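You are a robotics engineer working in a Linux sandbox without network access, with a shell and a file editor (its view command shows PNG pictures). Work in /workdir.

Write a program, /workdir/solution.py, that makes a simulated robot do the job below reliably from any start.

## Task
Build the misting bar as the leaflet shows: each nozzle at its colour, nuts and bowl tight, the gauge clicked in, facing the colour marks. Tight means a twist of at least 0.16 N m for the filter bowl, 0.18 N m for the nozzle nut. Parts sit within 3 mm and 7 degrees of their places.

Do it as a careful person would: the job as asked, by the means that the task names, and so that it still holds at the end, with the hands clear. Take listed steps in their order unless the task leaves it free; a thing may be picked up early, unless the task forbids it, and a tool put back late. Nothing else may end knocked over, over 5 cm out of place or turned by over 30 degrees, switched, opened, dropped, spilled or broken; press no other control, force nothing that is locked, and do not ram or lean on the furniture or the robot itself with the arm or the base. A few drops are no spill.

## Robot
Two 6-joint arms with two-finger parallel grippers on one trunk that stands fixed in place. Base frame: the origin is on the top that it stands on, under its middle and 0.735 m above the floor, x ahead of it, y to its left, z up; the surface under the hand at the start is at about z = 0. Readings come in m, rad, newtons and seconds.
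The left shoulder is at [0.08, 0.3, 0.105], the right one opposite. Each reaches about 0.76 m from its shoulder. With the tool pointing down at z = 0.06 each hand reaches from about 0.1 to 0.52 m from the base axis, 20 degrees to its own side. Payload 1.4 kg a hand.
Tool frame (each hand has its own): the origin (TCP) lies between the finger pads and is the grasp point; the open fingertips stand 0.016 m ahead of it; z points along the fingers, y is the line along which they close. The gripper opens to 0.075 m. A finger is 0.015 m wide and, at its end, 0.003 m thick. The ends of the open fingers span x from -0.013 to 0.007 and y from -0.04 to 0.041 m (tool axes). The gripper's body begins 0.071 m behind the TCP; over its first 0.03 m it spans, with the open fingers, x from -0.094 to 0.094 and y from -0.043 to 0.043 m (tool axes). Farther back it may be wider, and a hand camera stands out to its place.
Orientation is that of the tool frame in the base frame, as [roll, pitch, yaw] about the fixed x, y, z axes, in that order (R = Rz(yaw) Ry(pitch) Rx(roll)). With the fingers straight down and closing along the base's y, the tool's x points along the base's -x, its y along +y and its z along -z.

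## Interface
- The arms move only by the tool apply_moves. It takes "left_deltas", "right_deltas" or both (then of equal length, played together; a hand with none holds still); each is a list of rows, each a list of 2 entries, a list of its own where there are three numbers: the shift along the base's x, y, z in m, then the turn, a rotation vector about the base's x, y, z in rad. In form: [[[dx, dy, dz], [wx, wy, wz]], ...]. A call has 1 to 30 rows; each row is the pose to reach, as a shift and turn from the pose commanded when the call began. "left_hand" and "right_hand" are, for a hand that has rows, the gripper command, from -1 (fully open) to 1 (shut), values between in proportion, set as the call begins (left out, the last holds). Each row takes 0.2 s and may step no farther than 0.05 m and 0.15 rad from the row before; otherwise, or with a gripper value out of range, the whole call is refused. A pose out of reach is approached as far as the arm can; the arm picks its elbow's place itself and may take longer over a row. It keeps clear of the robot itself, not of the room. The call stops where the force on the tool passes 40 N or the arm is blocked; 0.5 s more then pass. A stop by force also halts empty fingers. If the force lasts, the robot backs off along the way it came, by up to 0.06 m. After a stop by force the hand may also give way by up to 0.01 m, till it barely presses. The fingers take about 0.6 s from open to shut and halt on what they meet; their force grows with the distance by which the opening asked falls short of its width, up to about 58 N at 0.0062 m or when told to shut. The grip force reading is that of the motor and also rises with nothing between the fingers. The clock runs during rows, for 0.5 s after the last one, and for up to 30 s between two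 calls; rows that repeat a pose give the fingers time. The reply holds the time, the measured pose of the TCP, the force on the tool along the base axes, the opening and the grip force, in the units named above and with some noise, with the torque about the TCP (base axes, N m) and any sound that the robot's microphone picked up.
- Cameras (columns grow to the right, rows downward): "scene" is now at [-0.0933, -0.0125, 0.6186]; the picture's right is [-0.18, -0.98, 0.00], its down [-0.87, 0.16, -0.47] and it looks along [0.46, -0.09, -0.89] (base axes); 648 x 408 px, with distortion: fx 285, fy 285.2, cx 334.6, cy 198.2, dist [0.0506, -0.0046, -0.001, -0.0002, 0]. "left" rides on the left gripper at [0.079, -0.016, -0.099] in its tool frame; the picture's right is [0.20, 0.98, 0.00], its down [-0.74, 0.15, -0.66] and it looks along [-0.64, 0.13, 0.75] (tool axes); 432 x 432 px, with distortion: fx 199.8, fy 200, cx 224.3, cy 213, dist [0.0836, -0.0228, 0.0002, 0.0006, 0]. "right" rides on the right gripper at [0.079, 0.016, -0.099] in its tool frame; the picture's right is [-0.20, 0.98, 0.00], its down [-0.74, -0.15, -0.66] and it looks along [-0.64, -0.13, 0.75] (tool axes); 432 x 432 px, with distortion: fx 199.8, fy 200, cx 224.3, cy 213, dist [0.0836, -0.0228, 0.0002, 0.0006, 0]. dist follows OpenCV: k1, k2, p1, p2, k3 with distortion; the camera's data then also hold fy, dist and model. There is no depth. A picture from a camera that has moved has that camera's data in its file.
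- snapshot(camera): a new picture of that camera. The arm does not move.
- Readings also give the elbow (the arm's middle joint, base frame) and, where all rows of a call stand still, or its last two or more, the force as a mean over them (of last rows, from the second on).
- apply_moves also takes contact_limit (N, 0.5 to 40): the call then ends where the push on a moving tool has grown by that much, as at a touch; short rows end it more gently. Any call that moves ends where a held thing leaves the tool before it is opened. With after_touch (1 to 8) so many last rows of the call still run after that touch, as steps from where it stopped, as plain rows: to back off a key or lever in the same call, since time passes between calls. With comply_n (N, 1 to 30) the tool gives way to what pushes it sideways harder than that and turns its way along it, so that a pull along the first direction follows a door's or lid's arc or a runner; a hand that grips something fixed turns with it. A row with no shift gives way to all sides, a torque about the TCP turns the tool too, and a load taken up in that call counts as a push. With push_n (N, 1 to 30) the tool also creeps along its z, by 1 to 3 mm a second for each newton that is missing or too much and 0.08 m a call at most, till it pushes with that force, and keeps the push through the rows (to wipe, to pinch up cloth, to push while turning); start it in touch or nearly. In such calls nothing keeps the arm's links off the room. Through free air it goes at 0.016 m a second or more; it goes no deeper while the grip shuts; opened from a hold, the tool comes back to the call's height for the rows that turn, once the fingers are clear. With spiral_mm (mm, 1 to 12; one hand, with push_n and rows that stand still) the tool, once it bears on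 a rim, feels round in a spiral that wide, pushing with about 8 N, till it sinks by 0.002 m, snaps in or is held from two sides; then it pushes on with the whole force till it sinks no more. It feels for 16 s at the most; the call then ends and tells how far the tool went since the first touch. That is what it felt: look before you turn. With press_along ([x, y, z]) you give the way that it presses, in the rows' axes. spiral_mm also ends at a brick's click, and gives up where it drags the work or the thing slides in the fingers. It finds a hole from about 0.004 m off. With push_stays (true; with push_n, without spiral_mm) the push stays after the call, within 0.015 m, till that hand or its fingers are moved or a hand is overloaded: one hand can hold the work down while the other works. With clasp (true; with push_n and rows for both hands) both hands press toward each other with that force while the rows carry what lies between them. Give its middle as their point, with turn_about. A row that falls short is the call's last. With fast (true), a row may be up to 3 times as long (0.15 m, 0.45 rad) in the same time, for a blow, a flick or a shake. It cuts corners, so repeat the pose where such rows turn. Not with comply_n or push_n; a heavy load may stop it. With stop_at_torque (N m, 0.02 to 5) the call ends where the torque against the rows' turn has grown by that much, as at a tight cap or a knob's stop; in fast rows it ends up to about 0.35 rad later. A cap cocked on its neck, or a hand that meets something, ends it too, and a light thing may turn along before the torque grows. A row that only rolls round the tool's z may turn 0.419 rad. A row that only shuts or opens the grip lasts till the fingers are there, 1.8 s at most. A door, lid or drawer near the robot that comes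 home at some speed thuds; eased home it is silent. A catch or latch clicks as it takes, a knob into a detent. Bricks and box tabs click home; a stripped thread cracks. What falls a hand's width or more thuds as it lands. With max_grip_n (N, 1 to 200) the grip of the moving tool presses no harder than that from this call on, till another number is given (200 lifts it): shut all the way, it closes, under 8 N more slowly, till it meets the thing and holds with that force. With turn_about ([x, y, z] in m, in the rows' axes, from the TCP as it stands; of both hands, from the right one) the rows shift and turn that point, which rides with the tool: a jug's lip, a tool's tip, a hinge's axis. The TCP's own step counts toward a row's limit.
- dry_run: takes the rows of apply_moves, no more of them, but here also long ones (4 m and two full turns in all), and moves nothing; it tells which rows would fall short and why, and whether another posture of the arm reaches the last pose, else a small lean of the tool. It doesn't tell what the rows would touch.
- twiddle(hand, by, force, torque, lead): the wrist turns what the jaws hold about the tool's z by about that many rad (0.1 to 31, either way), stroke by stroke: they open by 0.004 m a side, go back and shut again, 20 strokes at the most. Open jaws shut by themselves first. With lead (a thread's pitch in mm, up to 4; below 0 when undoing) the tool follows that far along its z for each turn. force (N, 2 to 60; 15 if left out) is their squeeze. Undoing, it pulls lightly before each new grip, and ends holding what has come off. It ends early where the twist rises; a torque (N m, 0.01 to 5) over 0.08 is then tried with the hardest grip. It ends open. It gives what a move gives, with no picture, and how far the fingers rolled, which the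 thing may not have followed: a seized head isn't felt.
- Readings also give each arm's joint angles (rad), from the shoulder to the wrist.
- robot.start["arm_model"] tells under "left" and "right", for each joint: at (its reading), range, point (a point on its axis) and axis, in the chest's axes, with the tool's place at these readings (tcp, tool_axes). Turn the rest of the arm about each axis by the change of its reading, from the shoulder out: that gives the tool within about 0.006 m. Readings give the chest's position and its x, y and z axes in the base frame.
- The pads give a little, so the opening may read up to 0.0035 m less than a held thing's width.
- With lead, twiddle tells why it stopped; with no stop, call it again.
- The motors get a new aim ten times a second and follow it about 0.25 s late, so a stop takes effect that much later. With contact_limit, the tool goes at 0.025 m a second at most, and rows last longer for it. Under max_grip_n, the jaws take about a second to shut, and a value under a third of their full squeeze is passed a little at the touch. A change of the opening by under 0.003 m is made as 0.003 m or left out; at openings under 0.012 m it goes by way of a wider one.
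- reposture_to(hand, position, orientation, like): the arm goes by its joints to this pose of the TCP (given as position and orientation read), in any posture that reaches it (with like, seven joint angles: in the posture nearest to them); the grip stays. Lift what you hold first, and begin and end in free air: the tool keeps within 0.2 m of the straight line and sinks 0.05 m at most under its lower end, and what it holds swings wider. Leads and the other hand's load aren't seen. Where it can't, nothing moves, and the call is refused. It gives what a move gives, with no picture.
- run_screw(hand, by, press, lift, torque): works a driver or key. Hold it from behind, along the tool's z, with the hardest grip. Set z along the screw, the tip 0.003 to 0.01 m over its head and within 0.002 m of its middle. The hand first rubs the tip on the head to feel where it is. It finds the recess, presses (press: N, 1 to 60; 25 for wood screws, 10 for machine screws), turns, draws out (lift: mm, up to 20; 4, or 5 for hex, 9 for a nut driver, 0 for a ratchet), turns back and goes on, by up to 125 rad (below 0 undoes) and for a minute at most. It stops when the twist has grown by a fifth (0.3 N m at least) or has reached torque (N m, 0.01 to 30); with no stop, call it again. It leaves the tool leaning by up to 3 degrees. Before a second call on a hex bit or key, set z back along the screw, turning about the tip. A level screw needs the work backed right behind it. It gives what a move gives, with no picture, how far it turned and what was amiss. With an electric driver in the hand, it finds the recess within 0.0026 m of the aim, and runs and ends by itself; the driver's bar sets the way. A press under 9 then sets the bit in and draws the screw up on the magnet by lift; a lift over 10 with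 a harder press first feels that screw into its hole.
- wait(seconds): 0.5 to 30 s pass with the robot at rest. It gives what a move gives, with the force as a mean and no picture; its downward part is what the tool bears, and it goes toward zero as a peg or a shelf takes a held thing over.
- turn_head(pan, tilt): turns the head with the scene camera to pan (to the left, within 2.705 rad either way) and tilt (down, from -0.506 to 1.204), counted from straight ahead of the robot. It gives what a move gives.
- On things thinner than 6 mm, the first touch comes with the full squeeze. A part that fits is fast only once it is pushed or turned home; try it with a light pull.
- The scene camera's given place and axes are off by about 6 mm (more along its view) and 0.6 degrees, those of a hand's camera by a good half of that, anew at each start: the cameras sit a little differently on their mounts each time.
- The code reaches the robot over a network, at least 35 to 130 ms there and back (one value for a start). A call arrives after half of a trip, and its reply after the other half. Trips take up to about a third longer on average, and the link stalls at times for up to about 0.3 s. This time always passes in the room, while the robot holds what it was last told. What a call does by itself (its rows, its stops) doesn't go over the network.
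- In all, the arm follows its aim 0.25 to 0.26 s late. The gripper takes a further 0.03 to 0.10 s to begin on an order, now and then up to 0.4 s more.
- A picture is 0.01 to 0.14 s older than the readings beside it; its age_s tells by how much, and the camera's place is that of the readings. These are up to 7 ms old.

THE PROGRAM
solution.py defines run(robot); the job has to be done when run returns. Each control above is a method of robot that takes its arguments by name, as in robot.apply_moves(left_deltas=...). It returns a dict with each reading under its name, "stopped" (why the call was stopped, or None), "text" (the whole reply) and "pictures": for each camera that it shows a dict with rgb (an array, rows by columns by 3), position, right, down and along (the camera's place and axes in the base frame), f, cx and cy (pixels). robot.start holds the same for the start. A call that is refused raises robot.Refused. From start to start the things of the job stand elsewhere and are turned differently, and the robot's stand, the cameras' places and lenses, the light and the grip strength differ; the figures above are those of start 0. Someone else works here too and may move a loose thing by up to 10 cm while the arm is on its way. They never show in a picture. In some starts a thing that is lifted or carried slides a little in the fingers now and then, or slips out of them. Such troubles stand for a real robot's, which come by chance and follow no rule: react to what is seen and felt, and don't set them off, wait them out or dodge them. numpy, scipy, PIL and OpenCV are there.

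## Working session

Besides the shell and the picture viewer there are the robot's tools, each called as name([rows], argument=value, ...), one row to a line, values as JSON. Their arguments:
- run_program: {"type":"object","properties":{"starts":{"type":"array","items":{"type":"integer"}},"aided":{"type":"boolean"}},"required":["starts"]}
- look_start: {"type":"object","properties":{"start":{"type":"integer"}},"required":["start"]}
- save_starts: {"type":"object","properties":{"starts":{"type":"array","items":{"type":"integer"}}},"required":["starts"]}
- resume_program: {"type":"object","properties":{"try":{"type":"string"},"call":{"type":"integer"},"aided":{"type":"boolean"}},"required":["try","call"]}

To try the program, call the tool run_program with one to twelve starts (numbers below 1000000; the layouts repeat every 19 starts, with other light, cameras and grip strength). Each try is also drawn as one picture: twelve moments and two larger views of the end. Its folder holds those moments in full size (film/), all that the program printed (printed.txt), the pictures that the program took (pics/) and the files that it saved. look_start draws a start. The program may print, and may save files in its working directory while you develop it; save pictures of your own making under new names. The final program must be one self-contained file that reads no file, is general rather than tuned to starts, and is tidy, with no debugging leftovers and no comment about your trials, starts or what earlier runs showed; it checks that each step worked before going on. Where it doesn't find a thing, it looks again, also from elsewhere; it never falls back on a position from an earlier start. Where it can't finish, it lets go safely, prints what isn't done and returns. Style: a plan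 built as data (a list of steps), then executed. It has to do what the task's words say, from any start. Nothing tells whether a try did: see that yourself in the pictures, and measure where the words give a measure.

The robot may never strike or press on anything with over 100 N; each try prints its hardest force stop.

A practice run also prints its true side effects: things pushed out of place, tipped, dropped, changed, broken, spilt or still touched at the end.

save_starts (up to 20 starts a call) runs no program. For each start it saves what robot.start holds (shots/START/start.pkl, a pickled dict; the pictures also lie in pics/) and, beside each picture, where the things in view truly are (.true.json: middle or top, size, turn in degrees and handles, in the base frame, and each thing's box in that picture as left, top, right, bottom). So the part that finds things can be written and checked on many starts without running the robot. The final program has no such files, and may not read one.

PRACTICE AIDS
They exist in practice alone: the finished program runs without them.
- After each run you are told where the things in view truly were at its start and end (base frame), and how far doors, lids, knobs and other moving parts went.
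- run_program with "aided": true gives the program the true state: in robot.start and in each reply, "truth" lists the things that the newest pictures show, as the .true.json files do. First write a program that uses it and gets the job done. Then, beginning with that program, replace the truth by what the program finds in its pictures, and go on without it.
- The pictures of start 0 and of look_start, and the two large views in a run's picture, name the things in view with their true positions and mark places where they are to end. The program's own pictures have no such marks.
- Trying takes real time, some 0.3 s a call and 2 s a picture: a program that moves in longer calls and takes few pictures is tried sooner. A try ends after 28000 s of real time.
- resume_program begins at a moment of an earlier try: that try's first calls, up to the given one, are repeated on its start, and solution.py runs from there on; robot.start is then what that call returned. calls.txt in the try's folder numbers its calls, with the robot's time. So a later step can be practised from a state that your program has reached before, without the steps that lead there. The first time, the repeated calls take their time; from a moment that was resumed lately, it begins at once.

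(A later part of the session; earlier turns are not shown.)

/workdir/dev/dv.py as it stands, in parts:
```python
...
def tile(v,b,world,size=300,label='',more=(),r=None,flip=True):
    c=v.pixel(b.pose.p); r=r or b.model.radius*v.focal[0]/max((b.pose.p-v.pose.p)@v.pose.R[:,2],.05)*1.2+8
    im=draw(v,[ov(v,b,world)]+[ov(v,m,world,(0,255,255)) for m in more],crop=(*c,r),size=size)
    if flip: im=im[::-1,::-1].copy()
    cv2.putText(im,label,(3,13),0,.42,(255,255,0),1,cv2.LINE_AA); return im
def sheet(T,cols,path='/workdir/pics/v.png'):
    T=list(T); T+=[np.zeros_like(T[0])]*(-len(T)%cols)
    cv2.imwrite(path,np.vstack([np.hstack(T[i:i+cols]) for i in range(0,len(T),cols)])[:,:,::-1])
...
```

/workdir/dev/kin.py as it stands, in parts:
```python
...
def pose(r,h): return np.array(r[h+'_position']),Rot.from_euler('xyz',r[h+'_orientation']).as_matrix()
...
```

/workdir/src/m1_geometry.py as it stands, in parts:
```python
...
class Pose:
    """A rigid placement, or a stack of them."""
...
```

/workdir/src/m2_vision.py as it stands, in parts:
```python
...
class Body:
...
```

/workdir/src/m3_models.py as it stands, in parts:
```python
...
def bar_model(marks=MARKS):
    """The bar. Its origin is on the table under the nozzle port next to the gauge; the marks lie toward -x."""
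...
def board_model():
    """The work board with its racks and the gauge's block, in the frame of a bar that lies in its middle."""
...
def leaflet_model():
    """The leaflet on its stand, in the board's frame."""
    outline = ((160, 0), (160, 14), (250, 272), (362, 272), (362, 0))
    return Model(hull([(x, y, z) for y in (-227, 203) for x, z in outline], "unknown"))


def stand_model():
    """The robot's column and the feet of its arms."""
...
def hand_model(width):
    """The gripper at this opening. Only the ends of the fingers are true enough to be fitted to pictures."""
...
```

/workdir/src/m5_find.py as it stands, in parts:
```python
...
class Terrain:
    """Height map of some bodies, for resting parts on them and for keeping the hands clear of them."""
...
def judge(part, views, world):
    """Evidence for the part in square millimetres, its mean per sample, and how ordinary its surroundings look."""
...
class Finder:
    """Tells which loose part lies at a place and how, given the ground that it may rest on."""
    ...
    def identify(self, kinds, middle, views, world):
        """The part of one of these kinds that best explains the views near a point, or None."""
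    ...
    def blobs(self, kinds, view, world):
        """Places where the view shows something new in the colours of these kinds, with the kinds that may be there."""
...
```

```bash
cd /workdir && cat dev/f2.py dev/lib.py dev/mock.py && cat solution.py | head -80 && ls runs runs/004_start0 && ls shots/0 shots/0/pics
```

```text
# calibrate starts 0..3 from logged views; store calibrated views
from dv import *
from m4_rig import *
def rd(r,h): return Pose(r[h+'_position'],Rotation.from_euler('xyz',r[h+'_orientation']).as_matrix())
BAR={0:(.376,-.008),1:(.376,-.058),2:(.326,-.058),3:(.326,.042)}
board=Model(box((-186,144),(-442,418),(0,9),'wood')); BM=bar_model(); out=[]
for s in range(4):
  st=pickle.load(open(f'/workdir/shots/{s}/start.pkl','rb')); bar=Body(BM,Pose(np.r_[BAR[s],0])); W=[bar,Body(board,bar.pose)]
  L=[e for run in [f'004_start{s}']+(['003_start0'] if s==0 else []) for e in pickle.load(open(f'/workdir/runs/{run}/log.pkl','rb'))]
  for h in SIDE:
    rig=Rig(h,rd(st,h).inv@View(st['pictures'][h]).pose); V=[]
    for e in L:
        if e['cam']!=h: continue
        v=View(e['pic'],gains(e['pic']['rgb'])); v.q=inverse(h,v.pose@rig.mount.inv); v.w=e['r'][h+'_width']; v.tag=e['tag']; v.truth=e['truth']; v.s=s; v.h=h; V.append(v)
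    def seat(v): v.pose=rig.camera(v.q); T=rig.tool(v.q); v.robot=[Body(finger_model(v.w),T),Body(palm_model(v.w),T)]
    for rnd in range(2):
        S=[];F=[];Q=[]
        for v in V:
            seat(v)
            if v.w>.07:
                b=v.robot[0]; a=b.pose
                if not rnd and not S: sh,m=v.best_shift(b,W,10); b.pose=a.shifted((v.ray(m+sh)-v.ray(m))*.125)
                f=fit_body(b,[v],W,stiffness([.003]*3+[.002]*3),anchor=a)
                if f.quality>.5: F.append((v.pose.inv(b.pose.p),v.pose.R.T@f.information[:3,:3]@v.pose.R))
            if v.tag in('bar','cal','mid'):
                f=fit_camera(v,bar,W,search=0 if rnd else 32); Q.append(f.quality)
                if f.quality>.45 and f.count>100:
                    S.append((v.q,v.pose,f.information))
                    if not rnd: rig.solve(S,F)
        m=rig.solve(S,F)
    print(s,h[0],'q',np.array(Q).round(2),'miss',m[:len(S)].round(1),m[len(S):].max().round(1),len(F)); print('   dq',np.degrees(rig.x[:6]).round(2),'base',(rig.x[6:9]*1e3).round(1),'cam',(rig.x[9:12]*1e3).round(1),np.degrees(rig.x[12:15]).round(2),'fing',(rig.x[15:]*1e3).round(1))
    for v in V: seat(v); v.image=v.image.astype(np.float16)
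    out+=[v for v in V if v.tag not in('fric','grip')]
pickle.dump(out,open('views.pkl','wb'))
import numpy as np, pickle, time, json
from kin import *
np.set_printoptions(precision=4,suppress=True,linewidth=200)
class Bot:
    def __init__(s,robot):
        s.robot=robot; s.r=robot.start; s.log=[]; s.n=0
        s.cmd={h:pose(s.r,h) for h in SIDE}
    def keep(s,r):
        s.r=r; return r
    def rows(s,h,poses,**k):
        for i in range(0,len(poses),30):
            p0,R0=s.cmd[h]; ch=poses[i:i+30]
            rows=[[[float(x) for x in p-p0],[float(x) for x in lg(R@R0.T)]] for p,R in ch]
            r=s.keep(s.robot.apply_moves(**{h+'_deltas':rows},**k))
            s.cmd[h]=ch[-1]
            if r['stopped'] or 'out of reach' in r['text']:
                print('STOP',r['stopped'],[l for l in r['text'].split('\n') if 'reach' in l]); s.cmd[h]=pose(r,h); break
        return r
    def line(s,h,p,R=None,step=0.04,hold=0,**k):
        p0,R0=s.cmd[h]; p=np.array(p,float); R=R0 if R is None else R
        w=lg(R@R0.T); n=int(max(np.linalg.norm(p-p0)/step,np.linalg.norm(w)/0.13))+1
        P=[(p0+(p-p0)*i/n,rv(w*i/n)@R0) for i in range(1,n+1)]
        m=min(margin(h,*x) for x in P)
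        assert m>0.0,(m,p)
        return s.rows(h,P+[P[-1]]*hold,**k)
    def joint(s,h,p,R,hold=0,**k):
        p=np.array(p,float); assert margin(h,p,R)>0.0,(p,ik(h,p,R))
        q0=ik(h,*s.cmd[h]); q1=ik(h,p,R)
        for n in range(1,200):
            P=[fk(h,q0+(q1-q0)*i/n) for i in range(n+1)]
            if all(np.linalg.norm(a[0]-b[0])<0.045 and np.linalg.norm(lg(a[1]@b[1].T))<0.14 for a,b in zip(P,P[1:])): break
        return s.rows(h,P[1:]+[P[-1]]*hold,**k)
    def snap(s,c,tag=''):
        r=s.robot.snapshot(camera=c); pic=r['pictures'][c]
        s.log.append(dict(cam=c,tag=tag,pic=pic,r={k:v for k,v in s.r.items() if k not in('pictures','text','arm_model')},truth=r.get('truth'),cmd=dict(s.cmd)))
        from PIL import Image
        Image.fromarray(pic['rgb']).save(f'v{len(s.log)-1:03d}_{c}_{tag}.png')
        return pic
    def save(s): pickle.dump(s.log,open('log.pkl','wb'))
    def show(s,h,tag=''):
        p,R=pose(s.r,h); pc,Rc=s.cmd[h]
        print(tag,'t',s.r['clock'],'p',p,'err mm',np.round((p-pc)*1e3,1),'deg',np.round(np.degrees(lg(R@Rc.T)),1),'dq',np.round(q6(s.r,h)-ik(h,pc,Rc),3),'F',s.r[h+'_wrist_force'],'M',s.r[h+'_moment'],'w',s.r[h+'_width'],s.r[h+'_finger_force'])
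def ori(h,p,tilt=0,roll=0,side=0):
    a=np.arctan2(p[1]-0.3*SIDE[h],p[0]-0.06)
    return rz(a)@ry(-np.radians(tilt))@rx(np.radians(side))@rz(np.radians(roll))@DOWN
import sys,os,pickle,runpy
sys.path.insert(0,'/workdir/dev')
from kin import *
class Mock:
    class Refused(Exception): pass
    def __init__(s,n):
        s.start=pickle.load(open(f'/workdir/shots/{n}/start.pkl','rb')); s.r=dict(s.start); s.c={h:pose(s.r,h) for h in SIDE}
    def out(s):
        for h,(p,R) in s.c.items():
            s.r[h+'_position']=list(p); s.r[h+'_orientation']=list(Rot.from_matrix(R).as_euler('xyz')); s.r[h+'_joint angles']=list(np.insert(ik(h,p,R),2,0))
        return dict(s.r)
    def apply_moves(s,**k):
        for h in SIDE:
            rows=k.get(h+'_deltas')
            if not rows: continue
            assert 1<=len(rows)<=30
            p0,R0=s.c[h]; f=3 if k.get('fast') else 1
            for d,w in rows:
                p,R=p0+d,rv(w)@R0
                assert np.linalg.norm(p-s.c[h][0])<=.05*f and np.linalg.norm(lg(R@s.c[h][1].T))<=.15*f,'step'
                assert margin(h,p,R)>0,'reach'
                s.c[h]=(p,R)
            if h+'_hand' in k: s.r[h+'_width']=(1-k[h+'_hand'])*.0375
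        return s.out()
    def reposture_to(s,hand,position,orientation,like=None):
        s.c[hand]=(np.array(position),Rot.from_euler('xyz',orientation).as_matrix()); return s.out()
    def snapshot(s,camera): return dict(pictures=s.start['pictures'])
    def __getattr__(s,n): return lambda **k:s.out()
n=int(sys.argv[1]); d=f'/tmp/mock_start{n}'; os.makedirs(d,exist_ok=True); os.chdir(d)
runpy.run_path('/workdir/solution.py')['run'](Mock(n)); print('mock ok')
import sys; sys.path.insert(0,'/workdir/dev')
from lib import *
import os
def run(robot):
    S=int(os.getcwd().split('start')[-1])
    b=Bot(robot); rng=np.random.default_rng(S); out=[]
    h='right'
    for hh in SIDE:
        p=np.array([0.3,0.25*SIDE[hh],0.15]); R=ori(hh,p,12)
        b.keep(robot.reposture_to(hand=hh,position=list(p),orientation=list(Rot.from_matrix(R).as_euler('xyz')))); b.cmd[hh]=(p,R)
        for g in (-1,-.6,-.2,0.2,.6,1,-1):
            b.rows(hh,[b.cmd[hh]]*3,**{hh+'_hand':g}); b.snap(hh,'fing')
    p=np.array([0.36,-0.2,0.125]); R=ori(h,p,8); b.joint(h,p,R); q0=ik(h,p,R)
    def do(tag,qs):
        b.rows(h,[fk(h,q) for q in qs],**(dict(fast=True) if tag=="d" else {})); q=(ik(h,*pose(b.r,h))+q6(b.r,h))/2
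        out.append((tag,qs[-1],q,pose(b.r,h),b.r[h+'_wrist_force'],b.r[h+'_moment'],b.r['clock']))
    sg=np.array([1,1,1,-1,1,-1]); fr=np.array([.009,.021,.018,.014,.016,.015])
    for tag,prof in [('a',[-3.5,-3.5,0]),('b',[-2.5,-3.5,-2.5,-1.5,-.7,0]),('c',[-3,-5,-3,-1.5,-.5,0,0]),('d',[-2.2,2.1,-1.8,1.6,-1.3,1.1,-.9,.6,-.3,0]),('e',[-3,-3,0,0,0])]:
        for k in range(8):
            q=q0+rng.uniform(-.004,.004,6)
            do(tag,[q+x*sg*fr for x in prof])
    # small follow-up steps
    for k in range(6):
        do('f0',[q0+x*sg*fr for x in [-2.5,-3.5,-2.5,-1.5,-.7,0]])
        for j in range(1,7): do(f'f{j}',[q0+.002*j*sg])
    # pulses
    for amp in (.2,.4,.6,.8,1.,1.3):
        do('p0',[q0+x*sg*fr for x in [-2.5,-3.5,-2.5,-1.5,-.7,0]])
        for j in range(3): do(f'p{amp}',[q0+amp*sg*fr,q0-.5*sg*fr,q0-.5*sg*fr,q0-.1*sg*fr])
    for k in range(3): 
        b.keep(robot.wait(seconds=3)); out.append(('w',q0,ik(h,*pose(b.r,h)),pose(b.r,h),0,0,0))
    pickle.dump(out,open('servo.pkl','wb')); b.save()
runs:
002_start0
003_start0
004_start0
004_start1
004_start2
004_start3
005_start0
005_start3
006_start0
006_start3
007_start0
007_start3

runs/004_start0:
calls.txt
film
film.png
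log.pkl
pics
printed.txt
solution.py
v000_right_cal.png
v001_right_cal.png
v002_right_cal.png
v003_right_cal.png
v004_right_cal.png
v005_right_cal.png
v006_right_cal.png
v007_right_cal.png
v008_right_cal.png
v009_right_cal.png
v010_right_cal.png
v011_right_cal.png
v012_right_cal.png
v013_right_cal.png
v014_right_fric.png
v015_right_fric.png
v016_right_fric.png
v017_right_fric.png
v018_right_fric.png
v019_right_fric.png
v020_right_fric.png
v021_right_fric.png
v022_right_fric.png
v023_right_fric.png
v024_left_cal.png
v025_left_cal.png
v026_left_cal.png
v027_left_cal.png
v028_left_cal.png
v029_left_cal.png
v030_left_cal.png
v031_left_cal.png
v032_left_cal.png
v033_left_cal.png
v034_left_cal.png
v035_left_cal.png
v036_left_cal.png
v037_left_cal.png
v038_left_fric.png
v039_left_fric.png
v040_left_fric.png
v041_left_fric.png
v042_left_fric.png
v043_left_fric.png
v044_left_fric.png
v045_left_fric.png
v046_left_fric.png
v047_left_fric.png
v048_right_grip.png
v049_right_grip.png
v050_right_grip.png
v051_right_grip.png
v052_right_grip.png
v053_left_grip.png
v054_right_grip.png
v055_left_grip.png
v056_right_grip.png
v057_left_grip.png
shots/0:
pics
start.pkl

shots/0/pics:
000_left.json
000_left.png
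000_left.true.json
000_right.json
000_right.png
000_right.true.json
000_scene.json
000_scene.png
000_scene.true.json
```

View /workdir/start0/pics/000_scene.png

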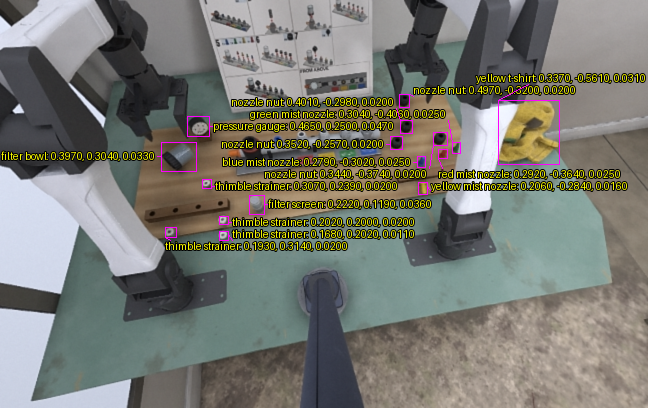

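```bash
cd /workdir/dev && cat > g1.py <<'E'
# offline detector test on calibrated views
from dv import *
from m5_find import *
V=pickle.load(open('views.pkl','rb'))
BAR={0:(.376,-.008),1:(.376,-.058),2:(.326,-.058),3:(.326,.042)}
NAMES={'thimble strainer':STRAINER,'nozzle nut':NUT,'filter screen':SCREEN,'filter bowl':BOWL,'pressure gauge':GAUGE,**{c+' mist nozzle':NOZZLES[c] for c in MARKS}}
KINDS=list(NAMES.values())
s=int(sys.argv[1]); T=[]
P=Pose(np.r_[BAR[s],0]); bar=Body(bar_model(),P); board=Body(board_model(),P); W=[bar,board,Body(leaflet_model(),P),Body(stand_model(),Pose())]
ground=Terrain([board,bar]); F=Finder(ground,board)
truth={}
for v in V:
    if v.s==s:
        for t in v.truth or []:
            if t['name'] in NAMES: truth[(t['name'],round(t['centre'][0],2),round(t['centre'][1],2))]=t
print(len(truth),[ (v.h[0],v.tag) for v in V if v.s==s].__len__())
parts=[]
for v in [v for v in V if v.s==s][::int(sys.argv[2])]:
    v.image=v.image.astype(np.float32); v.robot=[Body(hand_model(v.w),v.robot[0].pose)]
    t0=time.time(); B=F.blobs(KINDS,v,W+parts); t1=time.time(); n=0
    for middle,kinds in B:
        if any(norm(p.middle-middle)<p.model.girth for p in parts) or norm(middle-v.pose.p)>.42: continue
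        p=F.identify(kinds,middle,[v],W+parts); n+=1
        if p:
            parts.append(p); t=min(truth.values(),key=lambda t:norm(np.array(t['centre'])-p.middle))
            print('   ',p.kind.name,(p.middle*1e3).round(),round(p.tip/DEG),'| truth',t['name'],((p.middle-t['centre'])*1e3).round(1),t['tilt'],'d',round(norm(middle-v.pose.p),2),np.round(judge(p,[v],W+parts),2))
            T.append(tile(v,p,W+parts,160,p.kind.name))
    print(v.h,v.tag,len(B),n,'t %.2f %.2f'%(t1-t0,time.time()-t1))
sheet(T,8)
E
OMP_NUM_THREADS=1 python3 g1.py 0 3
```

```text
15 58
    nut [ 353. -258.   19.] 0 | truth nozzle nut [ 0.7 -0.9 -0.9] 0 d 0.39 [1127.42    0.66    0.95]
    blue nozzle [ 280. -311.   17.] 98 | truth blue mist nozzle [ 1.4 -8.9 -8.3] 0 d 0.4 [440.32   0.72   1.  ]
    screen [332. 140.  31.] 91 | truth thimble strainer [ 25.  -98.6  11.3] 0 d 0.24 [1349.36    0.41    1.  ]
left cal 14 9 t 0.15 1.77
    screen [369. -62. 106.] 1 | truth nozzle nut [ 16.9 195.1  85.5] 0 d 0.26 [467.02   0.31   0.93]
left cal 17 8 t 0.15 1.95
    yellow nozzle [ 204. -290.   17.] 97 | truth yellow mist nozzle [-1.7 -5.7  1.1] 99 d 0.39 [1229.28    0.94    1.  ]
left cal 9 4 t 0.15 0.61
    screen [334.  61.  46.] 0 | truth filter screen [111.8 -58.   10. ] 0 d 0.21 [993.25   0.41   0.99]
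    screen [ 358. -133.   70.] 84 | truth nozzle nut [  5.5 124.2  50.3] 0 d 0.31 [423.78   0.34   0.95]
left cal 10 5 t 0.15 0.95
left cal 10 5 t 0.17 1.18
    bowl [397. 304.  31.] 94 | truth filter bowl [-0.4  0.3 -1.6] 93 d 0.18 [3597.35    0.85    1.  ]
    strainer [306. 240.  19.] 0 | truth thimble strainer [-0.8  1.1 -0.7] 0 d 0.22 [519.75   0.49   1.  ]
    gauge [487. 231.  43.] 80 | truth pressure gauge [ 21.7 -19.1  -4.3] 0 d 0.26 [603.72   0.79   0.98]
left bowl 7 4 t 0.11 0.84
    gauge [464. 249.  46.] 1 | truth pressure gauge [-0.8 -0.9 -0.5] 0 d 0.34 [1583.74    0.55    0.96]
left bar 13 9 t 0.12 1.52
    strainer [224. 104.  19.] 41 | truth filter screen [  1.9 -15.2 -16.7] 0 d 0.24 [530.86   0.72   1.  ]
left mid 9 6 t 0.12 1.03
    strainer [201. 200.  19.] 0 | truth thimble strainer [-1.  -0.  -0.6] 0 d 0.2 [589.72   0.96   1.  ]
    strainer [167. 202.  10.] 0 | truth thimble strainer [-1.2  0.2 -0.6] 0 d 0.21 [342.31   0.89   1.  ]
left scr 13 7 t 0.13 1.07
    screen [357. -89.  79.] 0 | truth nozzle nut [  4.6 167.6  59.2] 0 d 0.35 [419.58   0.48   0.97]
left mid 15 8 t 0.13 1.36
    nut [ 346. -376.   19.] 0 | truth nozzle nut [ 2.3 -1.9 -1. ] 0 d 0.33 [2117.04    0.64    1.  ]
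    nut [ 403. -299.   19.] 0 | truth nozzle nut [ 2.1 -1.1 -1. ] 0 d 0.31 [848.65   0.56   1.  ]
    nut [ 499. -321.   19.] 0 | truth nozzle nut [ 2.  -0.9 -1.1] 0 d 0.39 [604.47   0.54   1.  ]
right cal 20 15 t 0.11 2.44
    strainer [ 373. -107.   89.] 39 | truth nozzle nut [ 20.6 150.5  68.6] 0 d 0.24 [105.2    0.32   0.9 ]
right cal 12 6 t 0.14 0.81
right cal 14 10 t 0.14 1.72
right cal 5 4 t 0.14 0.75
    screen [ 351. -203.   74.] 0 | truth nozzle nut [-0.5 54.2 54.2] 0 d 0.2 [438.63   0.25   0.93]
right bar 12 12 t 0.15 2.02
right bar 13 9 t 0.14 1.95
    red nozzle [ 292. -364.   24.] 0 | truth red mist nozzle [ 0.3 -0.4 -0.6] 0 d 0.25 [435.75   0.84   1.  ]
right mid 6 5 t 0.13 0.53
    green nozzle [ 301. -405.   24.] 1 | truth green mist nozzle [-2.6  1.4 -0.8] 0 d 0.24 [326.13   0.91   1.  ]
right noz 5 3 t 0.12 0.43
right noz 0 0 t 0.14 0.00
right mid 4 3 t 0.11 0.38
```

View /workdir/pics/v.png

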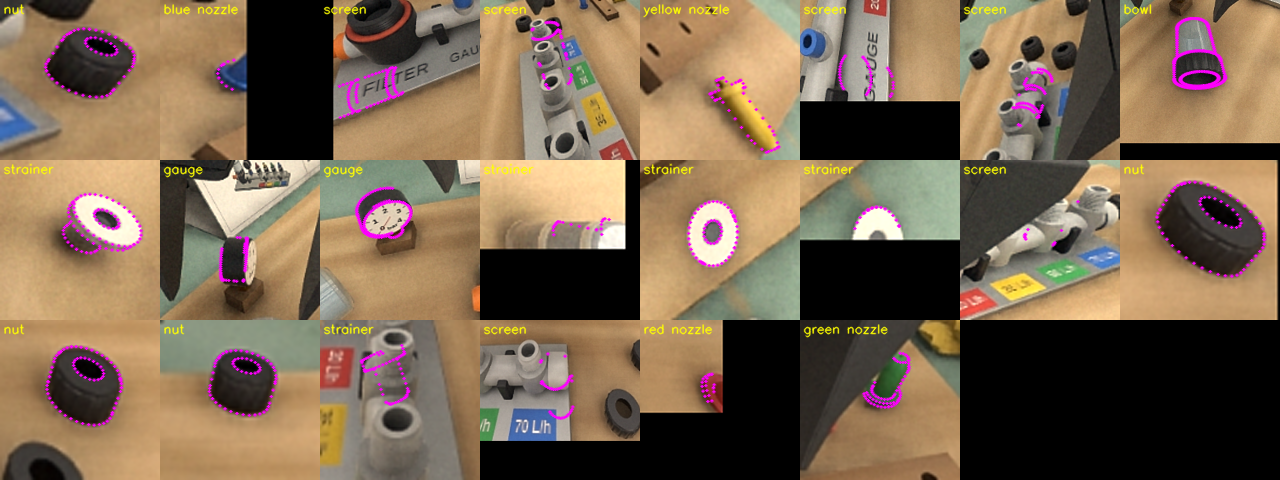

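```bash
cd /workdir && cat runs/004_start0/calls.txt | head -8; python3 - <<'E'
import pickle
s=pickle.load(open('/workdir/shots/0/start.pkl','rb'))
print([k for k in s]); print(s['pictures']['left'].keys()); print(s['text'][:1500] if 'text' in s else '')
print(s['pictures']['left']['position'],s['pictures']['left']['right'])
E
cat dev/f9.py | head -40; python3 - <<'E'
import json
for n in range(19):
    T=json.load(open(f'/workdir/shots/{n}/pics/000_scene.true.json'))['things']
    print(n,' '.join(f"{t['name'].split()[0][:3]}{t['name'].split()[-1][:1]}({t['centre'][0]*100:.0f},{t['centre'][1]*100:.0f}|{t['tilt']})" for t in T if 'shirt' not in t['name'] and (t['tilt']>5 or 'bar' in t['name'])))
E
```

```text
1 1.2 s apply_moves
2 2.5 s apply_moves
3 5.4 s apply_moves
4 5.5 s snapshot
5 8.4 s apply_moves
6 8.4 s snapshot
7 12.8 s apply_moves
8 12.8 s snapshot
['stopped', 'text', 'clock', 'left_position', 'left_orientation', 'left_wrist_force', 'left_moment', 'left_width', 'left_finger_force', 'left_joint angles', 'left_elbow', 'right_position', 'right_orientation', 'right_wrist_force', 'right_moment', 'right_width', 'right_finger_force', 'right_joint angles', 'right_elbow', 'chest position', 'chest axes', 'head pan, tilt', 'pictures', 'arm_model']
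dict_keys(['position', 'right', 'down', 'along', 'f', 'cx', 'cy', 'fy', 'dist', 'model', 'age_s', 'rgb'])
clock: 0.0
left_position: [0.3973, 0.2936, 0.1133]
left_orientation: [-3.128, -0.011, -3.135]
left_wrist_force: [0.0, -0.4, -0.6]
left_moment: [-0.01, -0.05, 0.01]
left_width: 0.075
left_finger_force: 0.0
left_joint angles: [0.01, 0.436, 0.0, 1.339, 1.375, 1.557, 0.016]
left_elbow: [0.1921, 0.299, 0.344]
right_position: [0.3989, -0.2933, 0.1212]
right_orientation: [3.128, -0.019, 3.136]
right_wrist_force: [-0.6, -0.7, -0.6]
right_moment: [0.03, 0.01, 0.0]
right_width: 0.075
right_finger_force: 0.1
right_joint angles: [0.01, 0.454, 0.0, 1.283, 1.422, 1.557, 0.016]
right_elbow: [0.196, -0.2991, 0.3421]
chest position: [-0.0001, -0.0001, 0.1051]
chest axes: [[1.0, 0.0, 0.0], [0.0, 1.0, 0.0], [0.0, 0.0, 1.0]]
head pan, tilt: [-0.185, 1.087]
[0.3195 0.2787 0.2132] [-0.21    0.9776 -0.0101]
from dv import *
from m4_rig import *
O=pickle.load(open('obs.pkl','rb'))
def rd(r,h): return Pose(r[h+'_position'],Rotation.from_euler('xyz',r[h+'_orientation']).as_matrix())
FR=np.array([.009,.021,.018,.014,.016,.015]); rigs={}
for s in range(4):
    st=pickle.load(open(f'/workdir/shots/{s}/start.pkl','rb'))
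    for h in SIDE: rigs[s,h]=Rig(h,rd(st,h).inv@View(st['pictures'][h]).pose)
FL=np.diag(np.r_[[.15e-3]*3,[.04*DEG]*3]**2)
for o in O: o['root']=np.linalg.cholesky(np.linalg.inv(np.linalg.inv(o['H'])+FL)).T; o['d']=np.clip((o['c']-o['q'])/FR*1.5,-1,1)
def run(feats,per=0):
    n=6*len(feats); SG=np.r_[[.02]*n,np.tile(np.r_[Rig.SIGMA[:15],[per or 1e-7]*n],8)]; x=np.zeros(len(SG)); m=15+n
    G={k:[o for o in O if (o['s'],o['h'])==k] for k in rigs}
    def res(k,sh,y):
        D=G[k]; q=np.array([o['q']+sum((sh+y[15:])[6*i:6*i+6]*f(o) for i,f in enumerate(feats)) for o in D]); C=rigs[k].camera(q,np.r_[y[:15],0,0,0])
        return np.array([C[i].minus(o['pose']) for i,o in enumerate(D)])
    for it in range(4):
        A=np.diag(SG**-2); b=-x/SG**2; RR=[];chi=[]
        for j,k in enumerate(rigs):
            I=np.r_[np.arange(n),n+j*m+np.arange(m)]; z=x[I]; Wt=np.array([o['root'] for o in G[k]]); f=lambda z:np.einsum('nij,nj->ni',Wt,res(k,z[:n],z[n:])).ravel()
            r=f(z); J=np.stack([f(z+1e-6*e)-r for e in np.eye(len(z))],1)/1e-6; w=1/(1+(r/4)**2) if it else r*0+1
            A[np.ix_(I,I)]+=J.T@(J*w[:,None]); b[I]-=J.T@(w*r); RR.append(res(k,z[:n],z[n:])); chi.append(r)
        x+=np.linalg.solve(A,b)
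    chi=np.concatenate(chi); RR=np.concatenate(RR); print('chi',np.sqrt((chi**2).mean()).round(2),'mad',(1.48*np.median(abs(RR),0)*[1e3,1e3,1e3,57.3,57.3,57.3]).round(2),'\n',np.degrees(x[:n]).reshape(-1,6).round(2),'\n',np.degrees(np.sqrt(np.diag(np.linalg.inv(A)))[:n]).reshape(-1,6).round(2))
    if per: print(np.degrees(x[n:].reshape(8,-1)[:,15:]).round(2))
run([]); run([lambda o:o['tau']]); run([lambda o:o['tau'],lambda o:o['d']]); run([lambda o:o['tau'],lambda o:o['d'],lambda o:np.tanh(o['tau']/.05)]); run([lambda o:o['tau'],lambda o:o['d']],.002)
0 yeln(21,-28|99) filb(40,30|93)
1 redn(29,-40|99) preg(50,24|90) misb(37,-7|0) misb(36,-7|0)
2 this(13,5|75) gren(19,-49|100) filb(27,31|93) preg(44,24|90)
3 redn(15,-32|99) blun(16,-26|99) filb(30,39|93) preg(48,36|92) misb(32,3|0)
4 filb(39,40|93) preg(46,35|90)
5 filb(37,28|93) preg(49,24|90) misb(37,-7|0) misb(36,-7|0) misl(64,-7|0)
6 filb(27,55|93) preg(37,52|90) misb(32,23|0)
7 preg(50,19|90)
8 this(18,24|39) this(23,31|8) filb(42,34|93) preg(48,30|90)
9 gren(21,-50|99) preg(42,18|90)
10 yeln(27,-34|99) filb(38,20|93) preg(44,17|90) misb(37,-12|0) misb(36,-12|0)
11 filb(35,24|93) preg(44,12|90)
12 this(18,22|39) filb(31,35|93) preg(46,29|90)
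13 redn(21,-13|99) preg(52,50|108)
14 blun(21,-26|99) filb(28,37|93) preg(47,30|90) misb(37,-2|0)
15 fils(16,24|90) filb(31,37|93) preg(49,35|90) misb(37,3|0) misb(36,3|0) misl(64,1|0)
16 this(18,17|39) filb(32,29|93) preg(52,23|90) nozn(53,-37|28) misb(37,-7|0)
17 fils(14,11|90) filb(30,26|93) preg(50,17|90) misb(37,-12|0) misb(36,-12|0)
18 preg(54,20|77)
```

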